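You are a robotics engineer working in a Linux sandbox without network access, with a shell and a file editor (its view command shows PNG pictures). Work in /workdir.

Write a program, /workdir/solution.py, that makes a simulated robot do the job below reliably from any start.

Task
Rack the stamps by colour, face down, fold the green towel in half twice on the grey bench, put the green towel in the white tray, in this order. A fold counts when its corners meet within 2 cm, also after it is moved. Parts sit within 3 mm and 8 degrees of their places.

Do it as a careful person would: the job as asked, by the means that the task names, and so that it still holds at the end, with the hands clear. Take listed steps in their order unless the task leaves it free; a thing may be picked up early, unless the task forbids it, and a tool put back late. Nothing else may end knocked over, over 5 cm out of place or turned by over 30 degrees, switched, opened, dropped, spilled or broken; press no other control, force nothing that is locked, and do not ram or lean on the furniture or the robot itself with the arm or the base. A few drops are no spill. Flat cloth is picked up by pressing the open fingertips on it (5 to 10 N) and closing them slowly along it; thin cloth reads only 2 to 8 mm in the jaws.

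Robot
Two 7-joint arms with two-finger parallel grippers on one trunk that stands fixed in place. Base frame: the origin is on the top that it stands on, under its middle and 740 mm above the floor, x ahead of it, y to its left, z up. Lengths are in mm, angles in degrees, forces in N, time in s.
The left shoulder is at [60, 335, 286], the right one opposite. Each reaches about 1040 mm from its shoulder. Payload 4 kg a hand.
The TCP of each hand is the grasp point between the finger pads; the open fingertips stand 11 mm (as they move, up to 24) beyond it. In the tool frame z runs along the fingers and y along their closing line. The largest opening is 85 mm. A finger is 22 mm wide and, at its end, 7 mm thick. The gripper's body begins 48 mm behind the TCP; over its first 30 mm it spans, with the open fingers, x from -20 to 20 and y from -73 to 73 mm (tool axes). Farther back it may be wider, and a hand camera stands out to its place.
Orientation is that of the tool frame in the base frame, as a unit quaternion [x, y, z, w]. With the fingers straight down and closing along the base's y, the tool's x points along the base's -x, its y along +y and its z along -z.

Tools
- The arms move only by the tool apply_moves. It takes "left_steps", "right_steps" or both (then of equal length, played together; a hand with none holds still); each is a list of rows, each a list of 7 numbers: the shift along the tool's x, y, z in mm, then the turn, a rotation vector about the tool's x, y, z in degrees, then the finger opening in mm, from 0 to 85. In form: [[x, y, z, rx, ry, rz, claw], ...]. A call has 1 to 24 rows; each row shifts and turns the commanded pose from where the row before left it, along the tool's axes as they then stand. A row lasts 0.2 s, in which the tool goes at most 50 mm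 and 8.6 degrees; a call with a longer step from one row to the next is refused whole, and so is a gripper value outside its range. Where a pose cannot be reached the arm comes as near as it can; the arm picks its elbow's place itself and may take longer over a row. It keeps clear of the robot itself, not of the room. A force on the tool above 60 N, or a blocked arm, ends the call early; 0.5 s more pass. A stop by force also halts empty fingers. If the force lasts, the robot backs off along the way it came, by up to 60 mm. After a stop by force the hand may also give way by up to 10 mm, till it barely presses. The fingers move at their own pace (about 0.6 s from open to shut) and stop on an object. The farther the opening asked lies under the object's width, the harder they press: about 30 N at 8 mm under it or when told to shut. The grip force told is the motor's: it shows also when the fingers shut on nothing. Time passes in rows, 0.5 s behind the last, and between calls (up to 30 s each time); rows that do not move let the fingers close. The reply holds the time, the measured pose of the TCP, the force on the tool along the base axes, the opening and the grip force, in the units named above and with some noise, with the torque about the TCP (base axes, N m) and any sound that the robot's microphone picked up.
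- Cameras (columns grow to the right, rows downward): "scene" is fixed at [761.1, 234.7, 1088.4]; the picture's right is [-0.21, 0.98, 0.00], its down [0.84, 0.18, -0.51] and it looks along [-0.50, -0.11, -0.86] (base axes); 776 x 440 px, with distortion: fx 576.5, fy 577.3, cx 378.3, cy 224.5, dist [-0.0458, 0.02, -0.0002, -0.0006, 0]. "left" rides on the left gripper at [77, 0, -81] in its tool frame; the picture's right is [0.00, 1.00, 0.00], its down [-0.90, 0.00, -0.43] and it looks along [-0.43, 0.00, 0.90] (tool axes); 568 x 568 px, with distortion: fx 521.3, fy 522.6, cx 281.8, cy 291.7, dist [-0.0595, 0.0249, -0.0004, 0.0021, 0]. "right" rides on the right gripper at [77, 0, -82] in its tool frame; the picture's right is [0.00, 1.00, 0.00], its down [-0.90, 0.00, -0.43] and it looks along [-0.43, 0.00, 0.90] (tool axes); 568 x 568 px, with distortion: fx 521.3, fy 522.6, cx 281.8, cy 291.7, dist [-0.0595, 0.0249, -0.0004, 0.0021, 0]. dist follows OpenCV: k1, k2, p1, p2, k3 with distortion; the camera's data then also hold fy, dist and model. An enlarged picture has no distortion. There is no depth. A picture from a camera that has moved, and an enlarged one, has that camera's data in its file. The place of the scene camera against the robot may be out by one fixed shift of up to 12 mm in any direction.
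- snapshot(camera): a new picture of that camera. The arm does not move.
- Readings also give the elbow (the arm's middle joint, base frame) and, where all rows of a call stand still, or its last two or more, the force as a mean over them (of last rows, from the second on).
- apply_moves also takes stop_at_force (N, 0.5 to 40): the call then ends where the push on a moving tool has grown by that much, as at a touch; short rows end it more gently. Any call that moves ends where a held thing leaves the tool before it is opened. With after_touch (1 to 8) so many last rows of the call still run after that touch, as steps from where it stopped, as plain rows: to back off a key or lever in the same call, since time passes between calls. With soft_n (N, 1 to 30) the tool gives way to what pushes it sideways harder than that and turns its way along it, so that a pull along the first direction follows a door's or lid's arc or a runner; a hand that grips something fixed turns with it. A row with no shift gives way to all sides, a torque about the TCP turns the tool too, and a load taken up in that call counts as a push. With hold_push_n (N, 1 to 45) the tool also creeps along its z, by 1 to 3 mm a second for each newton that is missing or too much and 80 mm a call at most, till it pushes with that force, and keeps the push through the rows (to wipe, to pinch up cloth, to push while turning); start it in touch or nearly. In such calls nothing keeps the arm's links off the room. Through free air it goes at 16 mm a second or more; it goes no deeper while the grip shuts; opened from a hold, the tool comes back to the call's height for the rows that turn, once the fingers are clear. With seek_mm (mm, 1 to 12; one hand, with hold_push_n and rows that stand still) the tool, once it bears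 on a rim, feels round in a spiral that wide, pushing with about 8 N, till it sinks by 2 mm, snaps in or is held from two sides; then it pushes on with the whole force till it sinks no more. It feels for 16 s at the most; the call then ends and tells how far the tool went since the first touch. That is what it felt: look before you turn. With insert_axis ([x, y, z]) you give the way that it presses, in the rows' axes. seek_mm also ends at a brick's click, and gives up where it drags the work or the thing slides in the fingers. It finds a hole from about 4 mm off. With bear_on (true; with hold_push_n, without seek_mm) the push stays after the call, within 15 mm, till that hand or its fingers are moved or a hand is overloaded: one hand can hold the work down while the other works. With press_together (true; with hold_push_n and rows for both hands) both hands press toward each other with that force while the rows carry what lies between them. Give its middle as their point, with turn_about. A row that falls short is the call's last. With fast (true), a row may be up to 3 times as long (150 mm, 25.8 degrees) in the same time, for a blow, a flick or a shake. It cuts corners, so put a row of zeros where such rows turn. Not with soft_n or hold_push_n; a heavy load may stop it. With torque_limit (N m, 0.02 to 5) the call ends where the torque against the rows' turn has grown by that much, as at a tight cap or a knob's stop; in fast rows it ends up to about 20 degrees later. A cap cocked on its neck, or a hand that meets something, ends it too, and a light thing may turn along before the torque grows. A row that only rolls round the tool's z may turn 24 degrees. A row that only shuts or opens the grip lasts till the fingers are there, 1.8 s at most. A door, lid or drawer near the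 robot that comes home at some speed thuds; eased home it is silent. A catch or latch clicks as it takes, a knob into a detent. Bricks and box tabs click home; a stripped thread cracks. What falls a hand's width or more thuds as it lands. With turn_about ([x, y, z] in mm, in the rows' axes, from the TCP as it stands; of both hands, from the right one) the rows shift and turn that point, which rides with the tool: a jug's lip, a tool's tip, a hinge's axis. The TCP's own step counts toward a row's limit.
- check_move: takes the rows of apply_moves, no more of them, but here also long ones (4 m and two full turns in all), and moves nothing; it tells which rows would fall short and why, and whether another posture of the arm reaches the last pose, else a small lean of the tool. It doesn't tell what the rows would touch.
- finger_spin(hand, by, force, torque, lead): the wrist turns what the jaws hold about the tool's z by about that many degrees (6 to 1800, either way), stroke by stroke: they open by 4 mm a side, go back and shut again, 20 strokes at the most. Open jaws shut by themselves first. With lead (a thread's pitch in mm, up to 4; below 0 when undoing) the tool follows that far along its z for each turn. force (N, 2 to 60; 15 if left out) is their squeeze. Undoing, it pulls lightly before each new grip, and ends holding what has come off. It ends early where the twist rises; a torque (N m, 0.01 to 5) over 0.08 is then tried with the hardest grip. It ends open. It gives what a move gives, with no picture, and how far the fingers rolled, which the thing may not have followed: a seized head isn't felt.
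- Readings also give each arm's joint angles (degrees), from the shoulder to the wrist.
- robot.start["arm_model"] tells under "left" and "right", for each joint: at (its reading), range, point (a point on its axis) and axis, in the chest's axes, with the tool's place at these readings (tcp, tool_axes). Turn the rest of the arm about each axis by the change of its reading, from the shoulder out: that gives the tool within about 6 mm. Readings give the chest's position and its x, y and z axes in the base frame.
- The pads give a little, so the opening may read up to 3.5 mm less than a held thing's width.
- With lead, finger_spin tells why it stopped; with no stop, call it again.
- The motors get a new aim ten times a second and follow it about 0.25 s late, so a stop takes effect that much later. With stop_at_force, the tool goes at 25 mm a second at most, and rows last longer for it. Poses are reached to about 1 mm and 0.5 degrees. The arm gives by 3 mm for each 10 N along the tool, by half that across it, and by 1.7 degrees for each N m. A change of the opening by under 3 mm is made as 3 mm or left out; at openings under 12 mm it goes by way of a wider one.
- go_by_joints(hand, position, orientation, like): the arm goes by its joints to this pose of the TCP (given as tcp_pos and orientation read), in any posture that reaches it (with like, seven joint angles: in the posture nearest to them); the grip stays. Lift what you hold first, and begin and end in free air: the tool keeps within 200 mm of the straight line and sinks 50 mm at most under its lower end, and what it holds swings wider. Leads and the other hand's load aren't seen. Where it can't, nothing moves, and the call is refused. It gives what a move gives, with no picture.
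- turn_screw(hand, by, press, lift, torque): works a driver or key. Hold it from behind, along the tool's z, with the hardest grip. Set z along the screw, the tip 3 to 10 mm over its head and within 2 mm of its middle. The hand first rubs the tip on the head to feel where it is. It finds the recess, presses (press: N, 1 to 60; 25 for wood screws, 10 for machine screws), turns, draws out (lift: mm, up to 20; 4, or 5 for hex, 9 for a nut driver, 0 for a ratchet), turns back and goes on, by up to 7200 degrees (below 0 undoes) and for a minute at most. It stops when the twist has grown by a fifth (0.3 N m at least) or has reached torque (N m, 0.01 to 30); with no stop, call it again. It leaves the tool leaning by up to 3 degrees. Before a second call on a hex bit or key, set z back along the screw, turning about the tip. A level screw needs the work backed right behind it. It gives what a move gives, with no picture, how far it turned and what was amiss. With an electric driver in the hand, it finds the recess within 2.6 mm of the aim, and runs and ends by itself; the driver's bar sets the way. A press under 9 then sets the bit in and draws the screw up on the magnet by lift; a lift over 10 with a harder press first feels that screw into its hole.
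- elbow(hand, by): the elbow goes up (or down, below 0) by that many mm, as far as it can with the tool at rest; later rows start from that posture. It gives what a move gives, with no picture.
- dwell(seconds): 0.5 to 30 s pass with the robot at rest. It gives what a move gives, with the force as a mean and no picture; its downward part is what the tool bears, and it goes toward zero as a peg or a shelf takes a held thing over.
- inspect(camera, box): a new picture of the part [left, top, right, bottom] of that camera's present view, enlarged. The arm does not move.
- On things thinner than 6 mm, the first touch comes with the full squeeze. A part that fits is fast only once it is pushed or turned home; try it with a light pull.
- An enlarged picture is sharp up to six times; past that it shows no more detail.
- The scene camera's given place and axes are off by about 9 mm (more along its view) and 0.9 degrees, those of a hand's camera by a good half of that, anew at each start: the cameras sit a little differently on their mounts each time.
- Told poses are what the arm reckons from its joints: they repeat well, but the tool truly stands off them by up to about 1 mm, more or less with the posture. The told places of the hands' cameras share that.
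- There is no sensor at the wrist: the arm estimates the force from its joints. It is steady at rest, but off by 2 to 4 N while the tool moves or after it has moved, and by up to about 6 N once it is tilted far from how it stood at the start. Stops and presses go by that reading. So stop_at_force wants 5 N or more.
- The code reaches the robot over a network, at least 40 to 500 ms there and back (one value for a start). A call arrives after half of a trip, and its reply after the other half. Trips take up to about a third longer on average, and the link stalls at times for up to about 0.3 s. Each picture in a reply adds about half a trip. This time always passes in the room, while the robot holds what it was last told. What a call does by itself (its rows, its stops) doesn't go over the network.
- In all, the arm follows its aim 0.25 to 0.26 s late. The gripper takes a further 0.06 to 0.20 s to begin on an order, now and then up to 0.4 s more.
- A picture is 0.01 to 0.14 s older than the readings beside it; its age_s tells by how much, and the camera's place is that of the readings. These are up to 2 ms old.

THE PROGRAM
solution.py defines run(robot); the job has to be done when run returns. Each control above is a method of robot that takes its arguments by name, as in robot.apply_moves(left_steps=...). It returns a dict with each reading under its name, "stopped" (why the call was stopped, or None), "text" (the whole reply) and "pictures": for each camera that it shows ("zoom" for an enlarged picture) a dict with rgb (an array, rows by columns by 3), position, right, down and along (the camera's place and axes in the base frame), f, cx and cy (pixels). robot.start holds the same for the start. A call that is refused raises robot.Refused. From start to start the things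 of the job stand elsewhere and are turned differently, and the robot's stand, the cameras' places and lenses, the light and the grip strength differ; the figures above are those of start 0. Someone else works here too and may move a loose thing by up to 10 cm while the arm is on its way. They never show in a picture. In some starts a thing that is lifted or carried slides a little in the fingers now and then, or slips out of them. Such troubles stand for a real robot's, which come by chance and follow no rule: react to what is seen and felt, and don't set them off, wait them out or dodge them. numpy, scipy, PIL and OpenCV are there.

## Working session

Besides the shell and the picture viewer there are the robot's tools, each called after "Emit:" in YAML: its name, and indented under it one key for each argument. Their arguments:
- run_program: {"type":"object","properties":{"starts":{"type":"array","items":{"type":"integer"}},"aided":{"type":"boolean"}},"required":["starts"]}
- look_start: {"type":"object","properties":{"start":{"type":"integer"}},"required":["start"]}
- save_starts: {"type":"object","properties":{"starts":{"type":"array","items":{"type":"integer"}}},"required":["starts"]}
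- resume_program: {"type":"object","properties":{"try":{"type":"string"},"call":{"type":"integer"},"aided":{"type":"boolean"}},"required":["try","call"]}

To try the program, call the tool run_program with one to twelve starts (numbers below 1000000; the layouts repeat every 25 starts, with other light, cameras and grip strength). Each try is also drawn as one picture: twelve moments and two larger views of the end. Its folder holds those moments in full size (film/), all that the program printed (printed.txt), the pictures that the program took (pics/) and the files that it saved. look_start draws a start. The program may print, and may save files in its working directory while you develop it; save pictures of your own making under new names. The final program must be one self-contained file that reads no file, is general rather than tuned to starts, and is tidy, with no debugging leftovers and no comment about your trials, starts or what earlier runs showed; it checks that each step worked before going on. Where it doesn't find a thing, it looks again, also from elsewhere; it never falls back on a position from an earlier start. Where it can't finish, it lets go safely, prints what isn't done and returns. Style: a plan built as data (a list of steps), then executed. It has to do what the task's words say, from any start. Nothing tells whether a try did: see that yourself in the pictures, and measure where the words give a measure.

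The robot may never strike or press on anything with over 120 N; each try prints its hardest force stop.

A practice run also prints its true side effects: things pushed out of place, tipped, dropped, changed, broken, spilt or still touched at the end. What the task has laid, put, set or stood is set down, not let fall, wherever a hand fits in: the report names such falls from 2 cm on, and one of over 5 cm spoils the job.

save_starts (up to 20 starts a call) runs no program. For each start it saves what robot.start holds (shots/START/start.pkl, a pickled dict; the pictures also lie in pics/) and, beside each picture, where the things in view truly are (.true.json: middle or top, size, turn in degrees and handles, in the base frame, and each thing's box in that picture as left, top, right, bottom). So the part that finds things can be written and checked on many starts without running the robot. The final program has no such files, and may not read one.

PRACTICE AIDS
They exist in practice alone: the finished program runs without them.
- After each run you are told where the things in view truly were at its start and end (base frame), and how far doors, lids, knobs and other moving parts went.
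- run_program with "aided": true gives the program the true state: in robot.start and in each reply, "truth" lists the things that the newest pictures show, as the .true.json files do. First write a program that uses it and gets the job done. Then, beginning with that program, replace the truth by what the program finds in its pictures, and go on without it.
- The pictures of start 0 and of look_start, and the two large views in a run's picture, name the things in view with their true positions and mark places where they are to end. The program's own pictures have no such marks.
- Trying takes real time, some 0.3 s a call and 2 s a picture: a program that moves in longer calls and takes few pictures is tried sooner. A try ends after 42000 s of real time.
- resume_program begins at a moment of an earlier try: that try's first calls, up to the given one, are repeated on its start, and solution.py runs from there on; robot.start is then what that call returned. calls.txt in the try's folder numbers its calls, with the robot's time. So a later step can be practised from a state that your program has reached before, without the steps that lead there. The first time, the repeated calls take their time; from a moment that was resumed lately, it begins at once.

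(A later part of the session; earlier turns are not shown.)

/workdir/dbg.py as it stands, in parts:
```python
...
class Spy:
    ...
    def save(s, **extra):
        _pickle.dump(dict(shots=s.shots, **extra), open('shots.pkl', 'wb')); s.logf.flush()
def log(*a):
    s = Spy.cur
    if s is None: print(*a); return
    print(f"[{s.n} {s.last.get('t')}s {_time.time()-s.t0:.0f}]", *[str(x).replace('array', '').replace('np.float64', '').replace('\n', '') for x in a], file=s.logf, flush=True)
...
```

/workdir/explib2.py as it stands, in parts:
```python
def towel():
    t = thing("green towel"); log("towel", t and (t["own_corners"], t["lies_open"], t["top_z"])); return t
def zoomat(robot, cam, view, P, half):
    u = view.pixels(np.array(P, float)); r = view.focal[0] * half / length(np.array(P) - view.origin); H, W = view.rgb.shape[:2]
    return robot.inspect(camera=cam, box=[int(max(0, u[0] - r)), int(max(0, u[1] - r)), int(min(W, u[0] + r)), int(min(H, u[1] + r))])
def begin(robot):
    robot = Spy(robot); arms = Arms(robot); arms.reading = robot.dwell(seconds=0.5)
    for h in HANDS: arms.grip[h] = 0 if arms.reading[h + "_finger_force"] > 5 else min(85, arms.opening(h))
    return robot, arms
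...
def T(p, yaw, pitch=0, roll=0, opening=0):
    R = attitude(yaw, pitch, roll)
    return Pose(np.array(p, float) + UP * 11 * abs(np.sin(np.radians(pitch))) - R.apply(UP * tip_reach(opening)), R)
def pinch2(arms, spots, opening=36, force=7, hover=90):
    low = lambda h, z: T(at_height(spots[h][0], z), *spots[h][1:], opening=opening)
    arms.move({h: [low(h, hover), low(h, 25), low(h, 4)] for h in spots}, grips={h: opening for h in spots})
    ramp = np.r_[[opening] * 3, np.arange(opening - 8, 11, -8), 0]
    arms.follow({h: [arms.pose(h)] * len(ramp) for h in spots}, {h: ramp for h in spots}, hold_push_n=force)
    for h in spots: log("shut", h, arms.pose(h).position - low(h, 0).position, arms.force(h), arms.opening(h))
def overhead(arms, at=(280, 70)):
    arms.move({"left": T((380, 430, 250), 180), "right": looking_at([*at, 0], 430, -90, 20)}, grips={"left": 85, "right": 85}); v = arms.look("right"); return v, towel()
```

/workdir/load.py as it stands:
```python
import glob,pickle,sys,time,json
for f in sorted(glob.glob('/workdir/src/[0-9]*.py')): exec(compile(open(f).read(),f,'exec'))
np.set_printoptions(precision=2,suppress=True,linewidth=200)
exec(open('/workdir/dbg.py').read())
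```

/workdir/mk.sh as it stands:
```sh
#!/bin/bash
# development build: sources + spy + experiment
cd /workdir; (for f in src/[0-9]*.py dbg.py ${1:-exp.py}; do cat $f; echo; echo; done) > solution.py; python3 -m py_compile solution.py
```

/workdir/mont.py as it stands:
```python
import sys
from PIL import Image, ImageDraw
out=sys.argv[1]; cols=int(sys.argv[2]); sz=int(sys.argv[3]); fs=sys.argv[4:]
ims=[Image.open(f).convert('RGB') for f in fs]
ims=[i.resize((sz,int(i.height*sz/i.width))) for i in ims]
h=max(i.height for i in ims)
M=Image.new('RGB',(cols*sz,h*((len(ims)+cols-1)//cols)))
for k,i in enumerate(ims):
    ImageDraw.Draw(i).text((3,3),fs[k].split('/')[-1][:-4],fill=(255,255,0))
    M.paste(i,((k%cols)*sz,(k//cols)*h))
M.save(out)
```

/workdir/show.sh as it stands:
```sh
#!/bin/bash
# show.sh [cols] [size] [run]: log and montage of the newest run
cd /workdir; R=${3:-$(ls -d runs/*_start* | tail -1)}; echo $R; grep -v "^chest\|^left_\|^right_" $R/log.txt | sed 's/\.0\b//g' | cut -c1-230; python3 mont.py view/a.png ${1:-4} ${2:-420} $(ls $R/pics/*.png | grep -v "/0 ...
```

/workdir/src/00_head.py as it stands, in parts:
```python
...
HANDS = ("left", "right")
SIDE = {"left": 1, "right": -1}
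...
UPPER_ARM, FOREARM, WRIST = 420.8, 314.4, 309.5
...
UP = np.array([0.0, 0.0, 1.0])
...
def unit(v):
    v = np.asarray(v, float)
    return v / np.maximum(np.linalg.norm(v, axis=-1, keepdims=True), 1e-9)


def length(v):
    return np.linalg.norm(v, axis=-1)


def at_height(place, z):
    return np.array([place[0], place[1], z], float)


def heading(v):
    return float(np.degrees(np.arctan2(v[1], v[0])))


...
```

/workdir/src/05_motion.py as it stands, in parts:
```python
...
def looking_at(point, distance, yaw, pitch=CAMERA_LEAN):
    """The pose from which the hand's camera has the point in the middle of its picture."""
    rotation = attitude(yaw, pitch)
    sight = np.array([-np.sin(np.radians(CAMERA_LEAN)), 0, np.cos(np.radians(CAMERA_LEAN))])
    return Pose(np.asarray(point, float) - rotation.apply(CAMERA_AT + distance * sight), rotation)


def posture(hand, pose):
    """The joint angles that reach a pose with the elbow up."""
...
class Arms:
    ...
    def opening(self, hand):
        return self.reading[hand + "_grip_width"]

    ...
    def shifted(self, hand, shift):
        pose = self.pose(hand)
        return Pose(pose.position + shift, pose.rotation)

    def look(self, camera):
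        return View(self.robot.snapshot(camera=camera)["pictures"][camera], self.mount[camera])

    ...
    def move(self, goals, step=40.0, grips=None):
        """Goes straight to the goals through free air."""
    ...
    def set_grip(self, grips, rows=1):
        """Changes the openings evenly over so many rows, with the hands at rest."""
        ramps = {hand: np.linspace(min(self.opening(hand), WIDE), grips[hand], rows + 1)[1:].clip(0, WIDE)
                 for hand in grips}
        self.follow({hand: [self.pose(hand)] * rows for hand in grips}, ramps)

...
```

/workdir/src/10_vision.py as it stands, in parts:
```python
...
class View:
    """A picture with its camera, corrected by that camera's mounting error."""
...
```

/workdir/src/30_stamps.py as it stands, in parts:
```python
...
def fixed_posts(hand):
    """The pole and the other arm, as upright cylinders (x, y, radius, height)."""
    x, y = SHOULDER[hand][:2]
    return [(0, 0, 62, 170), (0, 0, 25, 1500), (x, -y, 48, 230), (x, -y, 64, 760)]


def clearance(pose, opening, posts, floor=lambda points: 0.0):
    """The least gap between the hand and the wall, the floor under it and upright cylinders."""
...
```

Emit:
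resume_program:
  try: "runs/010_start13"
  call: 222
  aided: true

```text
start 13: the program ran to its end; ended at 390 s after 16 calls; force stops 0; side effects: none; picture: runs/011_start13/film.png
truly, at the start (base frame, mm): red clay stamp middle [337.0, -38.0, 25.0], turned -29.0 degrees; orange clay stamp middle [75.0, -256.0, 25.0], turned -54.0 degrees; yellow clay stamp middle [268.0, -307.0, 25.0], turned 21.0 degrees; green clay stamp middle [229.0, -112.0, 25.0], turned -45.0 degrees; blue clay stamp middle [226.0, -226.0, 25.0], turned 64.0 degrees; purple clay stamp middle [323.0, -157.0, 25.0], turned 66.0 degrees; pink clay stamp middle [367.0, -250.0, 25.0], turned 57.0 degrees; white clay stamp middle [240.0, -163.0, 25.0], turned 125.0 degrees; black clay stamp middle [240.0, 18.0, 25.0], turned -5.0 degrees; green towel middle [179.0, 123.0, 20.0], its own corners [[291.0, 185.0, 1.0], [193.0, 156.0, 1.0], [12.0, 123.0, 1.0], [120.0, 16.0, 1.0]], 27% lying open; grey bench top [100.0, 150.0, 0.0], turned 90.0 degrees; towel tray top [250.0, 510.0, 4.0], turned 90.0 degrees
truly, at the end (base frame, mm): red clay stamp middle [97.0, -214.0, 33.0], turned 16.0 degrees; orange clay stamp middle [96.0, -170.0, 33.0], turned 79.0 degrees; yellow clay stamp middle [96.0, -127.0, 33.0], turned 20.0 degrees; green clay stamp middle [140.0, -214.0, 33.0], turned 59.0 degrees; blue clay stamp middle [139.0, -170.0, 33.0], turned 78.0 degrees; purple clay stamp middle [140.0, -127.0, 33.0], turned 51.0 degrees; pink clay stamp middle [184.0, -214.0, 33.0], turned 12.0 degrees; white clay stamp middle [184.0, -170.0, 33.0], turned 125.0 degrees; black clay stamp middle [183.0, -125.0, 33.0], turned 85.0 degrees; green towel middle [280.0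, 63.0, 3.0], its own corners [[234.0, -72.0, 1.0], [213.0, 211.0, 2.0], [448.0, 206.0, 15.0], [434.0, -69.0, 11.0]], 73% lying open; grey bench top [100.0, 150.0, 0.0], turned 90.0 degrees; towel tray top [250.0, 510.0, 4.0], turned 90.0 degrees; white tray middle [250.0, 510.0, 15.0], turned 90.0 degrees
```

```bash
cd /workdir; ./show.sh 3 520
```

```text
runs/011_start13
[2 356.4s 6] towel ([[400, -118, 7], [325, -25, 2], [422, 237, 7], [179, 79, 1]], 0.43, 37)
[6 369.8s 53] shut left [ 1.24 -0.1   3.08] [-1.5 -0.6  7. ] 2.4
[6 369.8s 53] shut right [0.11 0.05 2.88] [ 4.2 -1.6  6.7] 2
[9 374.8s 74] towel ([[358, -59, 6], [254, 157, 1], [230, 212, 323], [231, -73, 319]], 0.22, 339)
[9 374.8s 74] 2 2 [-0.4  0.4  0.3] [ 2.1 -0.6 -0.5]
[12 382.9s 105] towel ([[234, -72, 1], [213, 211, 1], [416, 215, 14], [416, -72, 11]], 0.66, 30)
[16 389.4s 114] towel ([[234, -72, 1], [213, 211, 2], [448, 206, 15], [434, -69, 11]], 0.73, 22)
```

View /workdir/view/a.png

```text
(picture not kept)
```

```bash
cd /workdir
cat > exp2.py <<'EOF'
def run(robot):
    robot, arms = begin(robot)
    try:
        sc = View(robot.snapshot(camera="scene")["pictures"]["scene"])
        L = 258
        pair = lambda pts: {h: [T((x, 70 + SIDE[h] * L / 2, z), 90 * SIDE[h], p * (h == "left"), r * SIDE[h]) for x, z, p, r in pts] for h in HANDS}
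        arms.move(pair([(300, 395, 0, 0), (425, 395, 0, 0)]), 30); zoomat(robot, "scene", sc, [425, 75, 200], 280); towel()
        arms.move(pair([(170, 140, -10, 0), (110, 20, -15, 20)]), 20); towel()
        arms.set_grip({h: 36 for h in HANDS}); arms.move({h: arms.shifted(h, 150 * UP + [30, 0, 0]) for h in HANDS}, 35)
        v, t = overhead(arms)
        a, b = np.array(t["own_corners"][0]), np.array(t["own_corners"][1]); e = unit(at_height(b - a, 0)); n = np.cross(UP, e); th = heading(e)
        pinch2(arms, {"left": (b - 14 * e + 10 * n, th), "right": (a + 14 * e + 10 * n, th - 180)}); arms.look("left")
        L = length(b - a) - 28; log(L)
        arms.move(pair([(330, 200, 0, 0), (300, 385, 0, 0), (425, 385, 0, 0)]), 30); zoomat(robot, "scene", sc, [425, 75, 200], 280); towel()
        arms.move(pair([(205, 165, 0, 0)]), 20); zoomat(robot, "scene", sc, [300, 75, 50], 250); towel()
        arms.move(pair([(260, 165, 0, 0), (330, 125, 0, 0)]), 20); arms.look("left"); arms.look("right"); t = towel()
        a, b = np.array(t["own_corners"][3]), np.array(t["own_corners"][2]); e = unit(at_height(b - a, 0)); n = np.cross(UP, e); th = heading(e)
        arms.move({"left": [T(b - 14 * e + k * n + z * UP, th) for k, z in ((45, 70), (22, 8))], "right": [T(a + 14 * e + k * n + z * UP, th - 180) for k, z in ((45, 70), (22, 8))]}, 15)
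        arms.look("left"); towel()
        arms.set_grip({h: 44 for h in HANDS}); arms.look("left"); towel()
        arms.move({h: arms.shifted(h, 100 * UP) for h in HANDS}, 25); arms.look("left")
        overhead(arms); zoomat(robot, "scene", sc, [300, 75, 0], 200)
    except Trouble as e:
        log("TROUBLE", e)
    finally:
        robot.save(mount=arms.mount)
EOF
./mk.sh "explib2.py exp2.py"; python3 -c "
exec(open('load.py').read()); exec(open('explib2.py').read())
for x,z,p,r in [(425,395,0,0),(170,140,-10,0),(110,20,-15,20)]:
  for h in HANDS:
    P=T((x, 70 + SIDE[h] * 129, z), 90 * SIDE[h], p * (h == 'left'), r * SIDE[h]); print(h,P.position-P.rotation.apply(UP*WRIST),posture(h,P),clearance(P,0,fixed_posts(h)))
"
```

```text
left [425.  199.  728.5] [19.74 10.22  0.   74.6   0.   95.18 70.26] 363.74335815628166
right [425.  -59.  728.5] [36.59 19.97  0.   61.43 -0.   98.6  53.41] 308.0
left [170.   141.09 470.34] [ 59.79   1.53   0.   137.2    6.54  50.12  25.63] 121.2631632723855
right [170.  -59.  473.5] [ 67.91  10.21   0.   125.92  -0.    43.87  22.09] 75.75679022123963
left [224.06 117.89 325.56] [ 52.28  33.29   0.   139.92 -13.52  31.37  48.14] 82.75033553552537
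right [224.06 -59.   333.39] [ 58.81  33.62   0.   130.92 -34.79  30.85  63.6 ] 33.99589716344572
```

Emit:
resume_program:
  try: "runs/011_start13"
  call: 231
  aided: true

```text
start 13: the program ran to its end; ended at 427 s after 29 calls; force stops 0; side effects: none; picture: runs/012_start13/film.png
truly, at the start (base frame, mm): red clay stamp middle [337.0, -38.0, 25.0], turned -29.0 degrees; orange clay stamp middle [75.0, -256.0, 25.0], turned -54.0 degrees; yellow clay stamp middle [268.0, -307.0, 25.0], turned 21.0 degrees; green clay stamp middle [229.0, -112.0, 25.0], turned -45.0 degrees; blue clay stamp middle [226.0, -226.0, 25.0], turned 64.0 degrees; purple clay stamp middle [323.0, -157.0, 25.0], turned 66.0 degrees; pink clay stamp middle [367.0, -250.0, 25.0], turned 57.0 degrees; white clay stamp middle [240.0, -163.0, 25.0], turned 125.0 degrees; black clay stamp middle [240.0, 18.0, 25.0], turned -5.0 degrees; green towel middle [179.0, 123.0, 20.0], its own corners [[291.0, 185.0, 1.0], [193.0, 156.0, 1.0], [12.0, 123.0, 1.0], [120.0, 16.0, 1.0]], 27% lying open; grey bench top [100.0, 150.0, 0.0], turned 90.0 degrees; towel tray top [250.0, 510.0, 4.0], turned 90.0 degrees
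truly, at the end (base frame, mm): red clay stamp middle [97.0, -214.0, 33.0], turned 16.0 degrees; orange clay stamp middle [96.0, -170.0, 33.0], turned 79.0 degrees; yellow clay stamp middle [96.0, -127.0, 33.0], turned 20.0 degrees; green clay stamp middle [140.0, -214.0, 33.0], turned 59.0 degrees; blue clay stamp middle [139.0, -170.0, 33.0], turned 78.0 degrees; purple clay stamp middle [140.0, -127.0, 33.0], turned 51.0 degrees; pink clay stamp middle [184.0, -214.0, 33.0], turned 12.0 degrees; white clay stamp middle [184.0, -170.0, 33.0], turned 125.0 degrees; black clay stamp middle [183.0, -125.0, 33.0], turned 85.0 degrees; green towel middle [335.0, 85.0, 5.0], its own corners [[426.0, -44.0, 10.0], [404.0, 234.0, 7.0], [410.0, 235.0, 2.0], [416.0, -50.0, 12.0]], 47% lying open; grey bench top [100.0, 150.0, 0.0], turned 90.0 degrees; towel tray top [250.0, 510.0, 4.0], turned 90.0 degrees; white tray middle [250.0, 510.0, 15.0], turned 90.0 degrees
```

```bash
cd /workdir; ./show.sh 5 380
```

```text
runs/012_start13
[4 378.6s 13] towel ([[481, -72, 40], [438, 197, 58], [425, 214, 396], [424, -73, 394]], 0.14, 412)
[6 385.4s 35] towel ([[481, -72, 40], [438, 197, 58], [425, 214, 396], [424, -73, 394]], 0.14, 412)
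[10 391.9s 44] towel ([[423, -75, 6], [370, 204, 4], [132, 194, 48], [93, -58, 28]], 0.77, 48)
[12 403.8s 69] shut left [ 0.71 -0.18  3.38] [-2.1 -0.9  6.5] 3.2
[12 403.8s 69] shut right [0.14 1.11 7.88] [-0.2 -1.5  7.2] 2
[13 403.8s 70] 255.9964788514111
[15 409.1s 87] towel ([[425, -70, 401], [424, 212, 385], [404, 232, 22], [424, -51, 21]], 0.08, 404)
[17 413.8s 100] towel ([[207, -69, 183], [207, 210, 167], [409, 235, 3], [416, -49, 11]], 0.58, 185)
[20 416.4s 110] towel ([[331, -69, 143], [330, 212, 127], [409, 235, 3], [416, -49, 11]], 0.46, 145)
[22 419.3s 120] towel ([[394, -46, 38], [388, 234, 14], [409, 235, 2], [415, -49, 12]], 0.47, 40)
[24 420.7s 125] towel ([[403, -52, 28], [394, 236, 5], [410, 235, 1], [415, -49, 12]], 0.47, 28)
[28 426.8s 132] towel ([[426, -44, 10], [404, 234, 7], [410, 235, 2], [416, -50, 12]], 0.47, 35)
```

View /workdir/view/a.png

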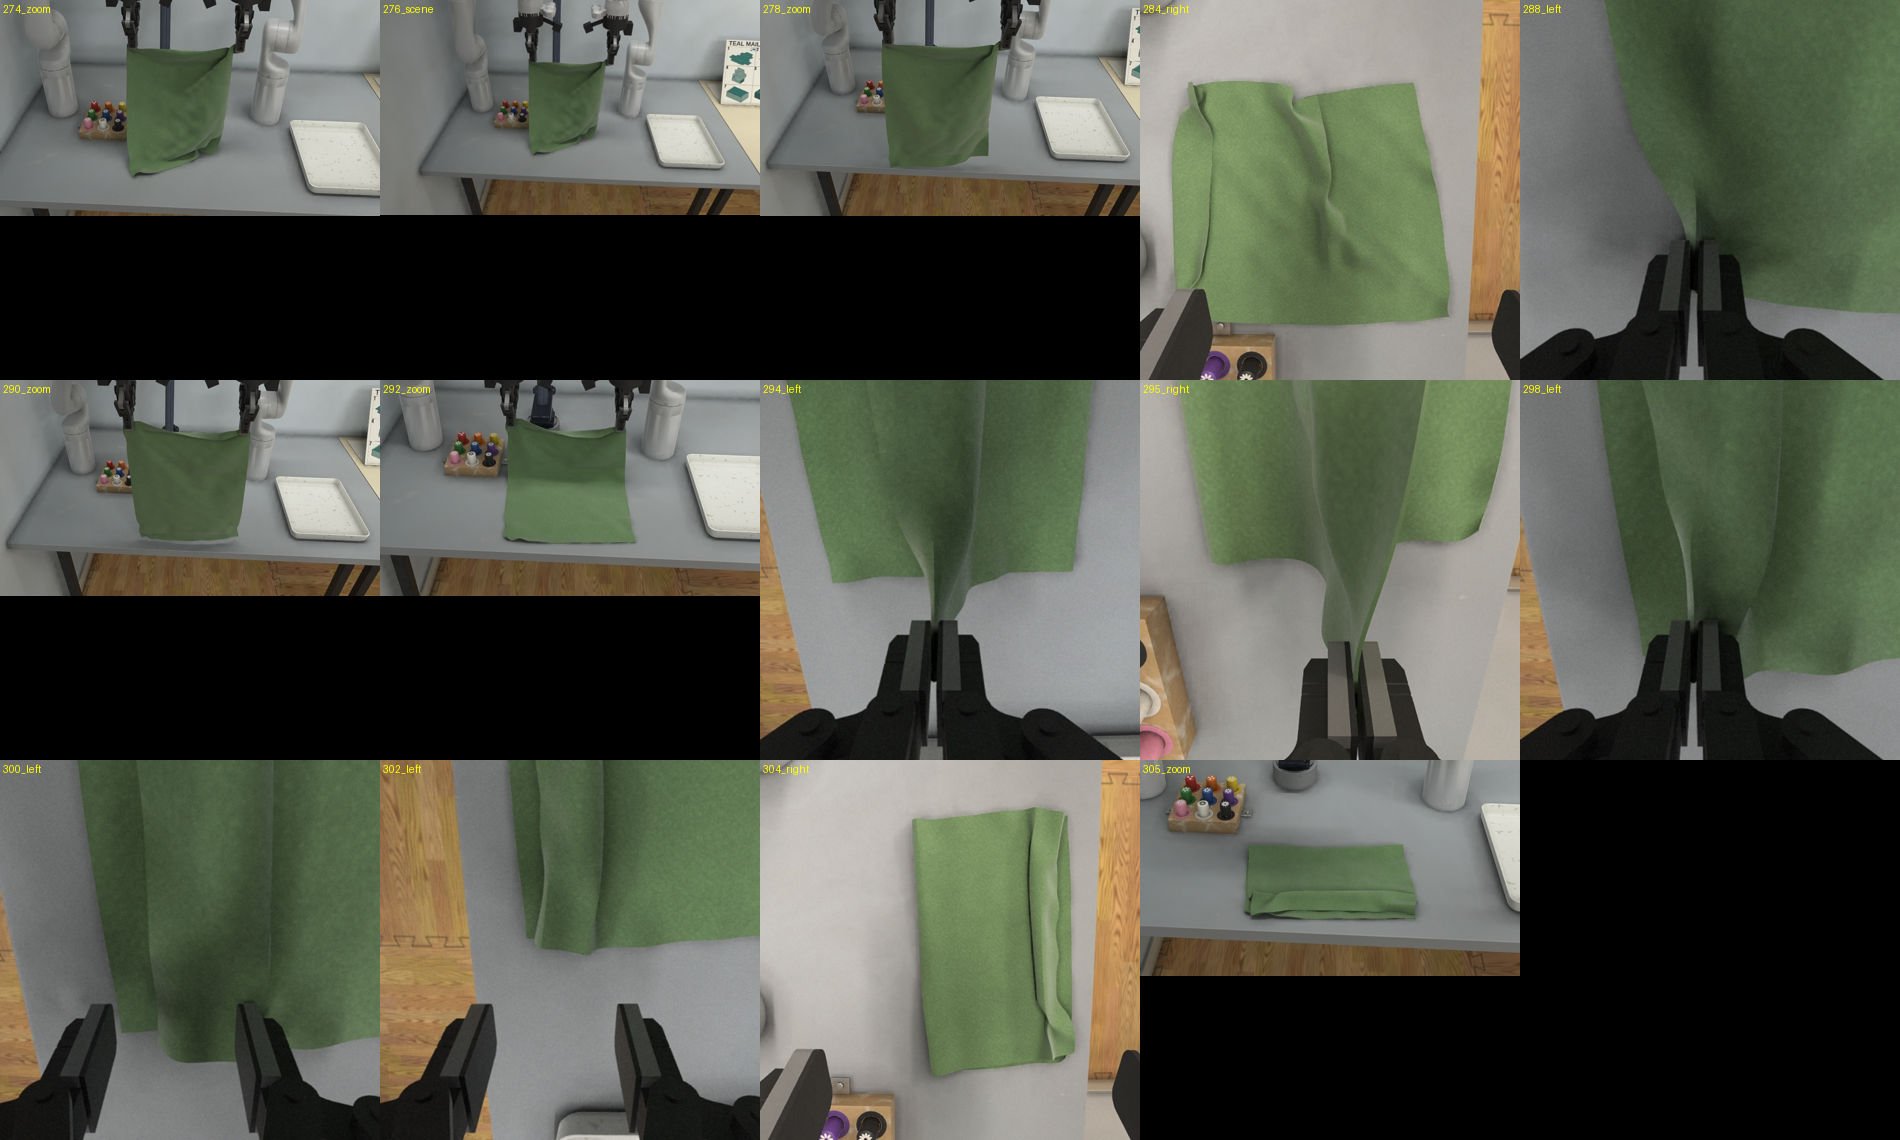

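```bash
cd /workdir; tail -1 runs/012_start13/calls.txt
cat > exp2.py <<'EOF'
def run(robot):
    robot, arms = begin(robot)
    try:
        sc = View(robot.snapshot(camera="scene")["pictures"]["scene"]); t = towel(); log(t["corners"])
        C = np.array(t["corners"]); C[:, 2] = 0
        pick = lambda sx, sy: C[np.argmax(sx * C[:, 0] + sy * C[:, 1])]
        a, b, a2, b2 = pick(-1, -1), pick(1, -1), pick(-1, 1), pick(1, 1)
        e = unit(b - a); n = np.cross(UP, e); th = heading(e)
        arms.move({"right": T(a + 200 * UP, th)}); arms.move({"left": T(b + [40, 0, 200], th + 180, -10)})
        pinch2(arms, {"left": (b - 22 * e + 14 * n, th + 180, -10), "right": (a + 16 * e + 14 * n, th)}, 44); arms.look("left"); arms.look("right")
        def both(pts): return {"left": [T(b + (b2 - b) * s - 22 * e + z * UP, th + 180, -10) for s, z in pts], "right": [T(a + (a2 - a) * s + 16 * e + z * UP, th) for s, z in pts]}
        arms.move(both([(0.12, 50), (0.3, 100), (0.5, 115)]), 15); zoomat(robot, "scene", sc, [330, 90, 50], 200); towel(); log(arms.opening("left"), arms.opening("right"))
        arms.move(both([(0.7, 100), (0.86, 55), (0.92, 12)]), 15); arms.look("left"); towel()
        arms.set_grip({h: 44 for h in HANDS})
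        arms.move({h: arms.shifted(h, 100 * UP) for h in HANDS}, 25)
        v, t = overhead(arms); zoomat(robot, "right", v, [330, 160, 0], 130); zoomat(robot, "scene", sc, [330, 160, 0], 130); log(t["corners"])
        C = np.array(t["corners"]); C[:, 2] = 0
        a, b = pick(-1, 1), pick(1, 1); e = unit(b - a); n = np.cross(e, UP); th = heading(e)
        arms.move({"right": T((330, -150, 300), -90)})
        pinch2(arms, {"left": (a + 0.6 * (b - a) + 18 * n, th + 180)}, 52); arms.look("left"); towel()
        p = a + 0.6 * (b - a)
        arms.move({"left": [T(p + [0, 0, 60], 180), T(p + [0, 60, 180], 180)]}, 15); zoomat(robot, "scene", sc, p + [0, 60, 100], 200); towel(); log(arms.opening("left"))
        arms.move({"left": [T((300, 430, 180), 180), T((300, 440, 135), 180), T((290, 570, 16), 180)]}, 15); towel()
        arms.set_grip({"left": 44}); arms.move({"left": arms.shifted("left", 100 * UP)}, 25)
        arms.move({"left": looking_at([260, 510, 0], 350, 180, 0)}, grips={"left": 85}); arms.look("left"); towel()
    except Trouble as e:
        log("TROUBLE", e)
    finally:
        robot.save(mount=arms.mount)
EOF
./mk.sh "explib2.py exp2.py"
```

```text
260 427.1 s inspect
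```

Emit:
resume_program:
  try: "runs/012_start13"
  call: 260
  aided: true

```text
start 13: the program ran to its end; ended at 481 s after 30 calls; force stops 0; side effects: none; picture: runs/013_start13/film.png
truly, at the start (base frame, mm): red clay stamp middle [337.0, -38.0, 25.0], turned -29.0 degrees; orange clay stamp middle [75.0, -256.0, 25.0], turned -54.0 degrees; yellow clay stamp middle [268.0, -307.0, 25.0], turned 21.0 degrees; green clay stamp middle [229.0, -112.0, 25.0], turned -45.0 degrees; blue clay stamp middle [226.0, -226.0, 25.0], turned 64.0 degrees; purple clay stamp middle [323.0, -157.0, 25.0], turned 66.0 degrees; pink clay stamp middle [367.0, -250.0, 25.0], turned 57.0 degrees; white clay stamp middle [240.0, -163.0, 25.0], turned 125.0 degrees; black clay stamp middle [240.0, 18.0, 25.0], turned -5.0 degrees; green towel middle [179.0, 123.0, 20.0], its own corners [[291.0, 185.0, 1.0], [193.0, 156.0, 1.0], [12.0, 123.0, 1.0], [120.0, 16.0, 1.0]], 27% lying open; grey bench top [100.0, 150.0, 0.0], turned 90.0 degrees; towel tray top [250.0, 510.0, 4.0], turned 90.0 degrees
truly, at the end (base frame, mm): red clay stamp middle [97.0, -214.0, 33.0], turned 16.0 degrees; orange clay stamp middle [96.0, -170.0, 33.0], turned 79.0 degrees; yellow clay stamp middle [96.0, -127.0, 33.0], turned 20.0 degrees; green clay stamp middle [140.0, -214.0, 33.0], turned 59.0 degrees; blue clay stamp middle [139.0, -170.0, 33.0], turned 78.0 degrees; purple clay stamp middle [140.0, -127.0, 33.0], turned 51.0 degrees; pink clay stamp middle [184.0, -214.0, 33.0], turned 12.0 degrees; white clay stamp middle [184.0, -170.0, 33.0], turned 125.0 degrees; black clay stamp middle [183.0, -125.0, 33.0], turned 85.0 degrees; green towel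 middle [291.0, 448.0, 15.0], its own corners [[358.0, 604.0, 16.0], [381.0, 398.0, 1.0], [386.0, 345.0, 1.0], [251.0, 430.0, 27.0]], 36% lying open; grey bench top [100.0, 150.0, 0.0], turned 90.0 degrees; towel tray top [250.0, 510.0, 4.0], turned 90.0 degrees; white tray middle [250.0, 510.0, 15.0], turned 90.0 degrees
```

```bash
cd /workdir; ./show.sh 4 420
```

```text
runs/013_start13
[2 428.2s 1] towel ([[426, -44, 10], [404, 234, 7], [410, 235, 2], [416, -50, 12]], 0.47, 35)
[2 428.2s 1] [[233, 226, 1], [256, -71, 15], [426, -44, 10], [410, 235, 2]]
[6 442.7s 33] shut left [ 0.77 -2.16  6.21] [-1.7  3.3  9.4] 7.6
[6 442.7s 33] shut right [1.39 3.36 4.3 ] [0.9 0.6 8.7] 14.4
[10 446.5s 52] towel ([[422, 99, 137], [414, 213, 6], [417, 221, 2], [302, 29, 11]], 0.29, 139)
[10 446.5s 52] 2.8 14.4
[12 450.1s 68] towel ([[415, 218, 37], [407, 221, 3], [415, 221, 1], [295, 82, 20]], 0.22, 39)
[16 457.3s 82] towel ([[404, 251, 2], [408, 221, 2], [416, 221, 1], [296, 81, 20]], 0.26, 31)
[18 457.3s 83] [[245, 237, 31], [241, 86, 4], [423, 92, 2], [404, 251, 2]]
[21 467.4s 109] shut left [0.22 0.63 8.3 ] [-1.4  1.7  5.8] 2.8
[22 467.4s 110] towel ([[392, 275, 16], [405, 244, 2], [415, 243, 1], [302, 96, 18]], 0.24, 36)
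[24 470.7s 123] towel ([[394, 356, 194], [410, 251, 4], [419, 244, 1], [284, 248, 45]], 0.2, 207)
[24 470.7s 123] 2.4
[26 477.1s 149] towel ([[394, 356, 194], [410, 251, 4], [419, 244, 1], [284, 248, 45]], 0.2, 207)
[30 481.2s 156] towel ([[358, 604, 16], [381, 398, 1], [386, 345, 1], [251, 430, 27]], 0.36, 41)
```

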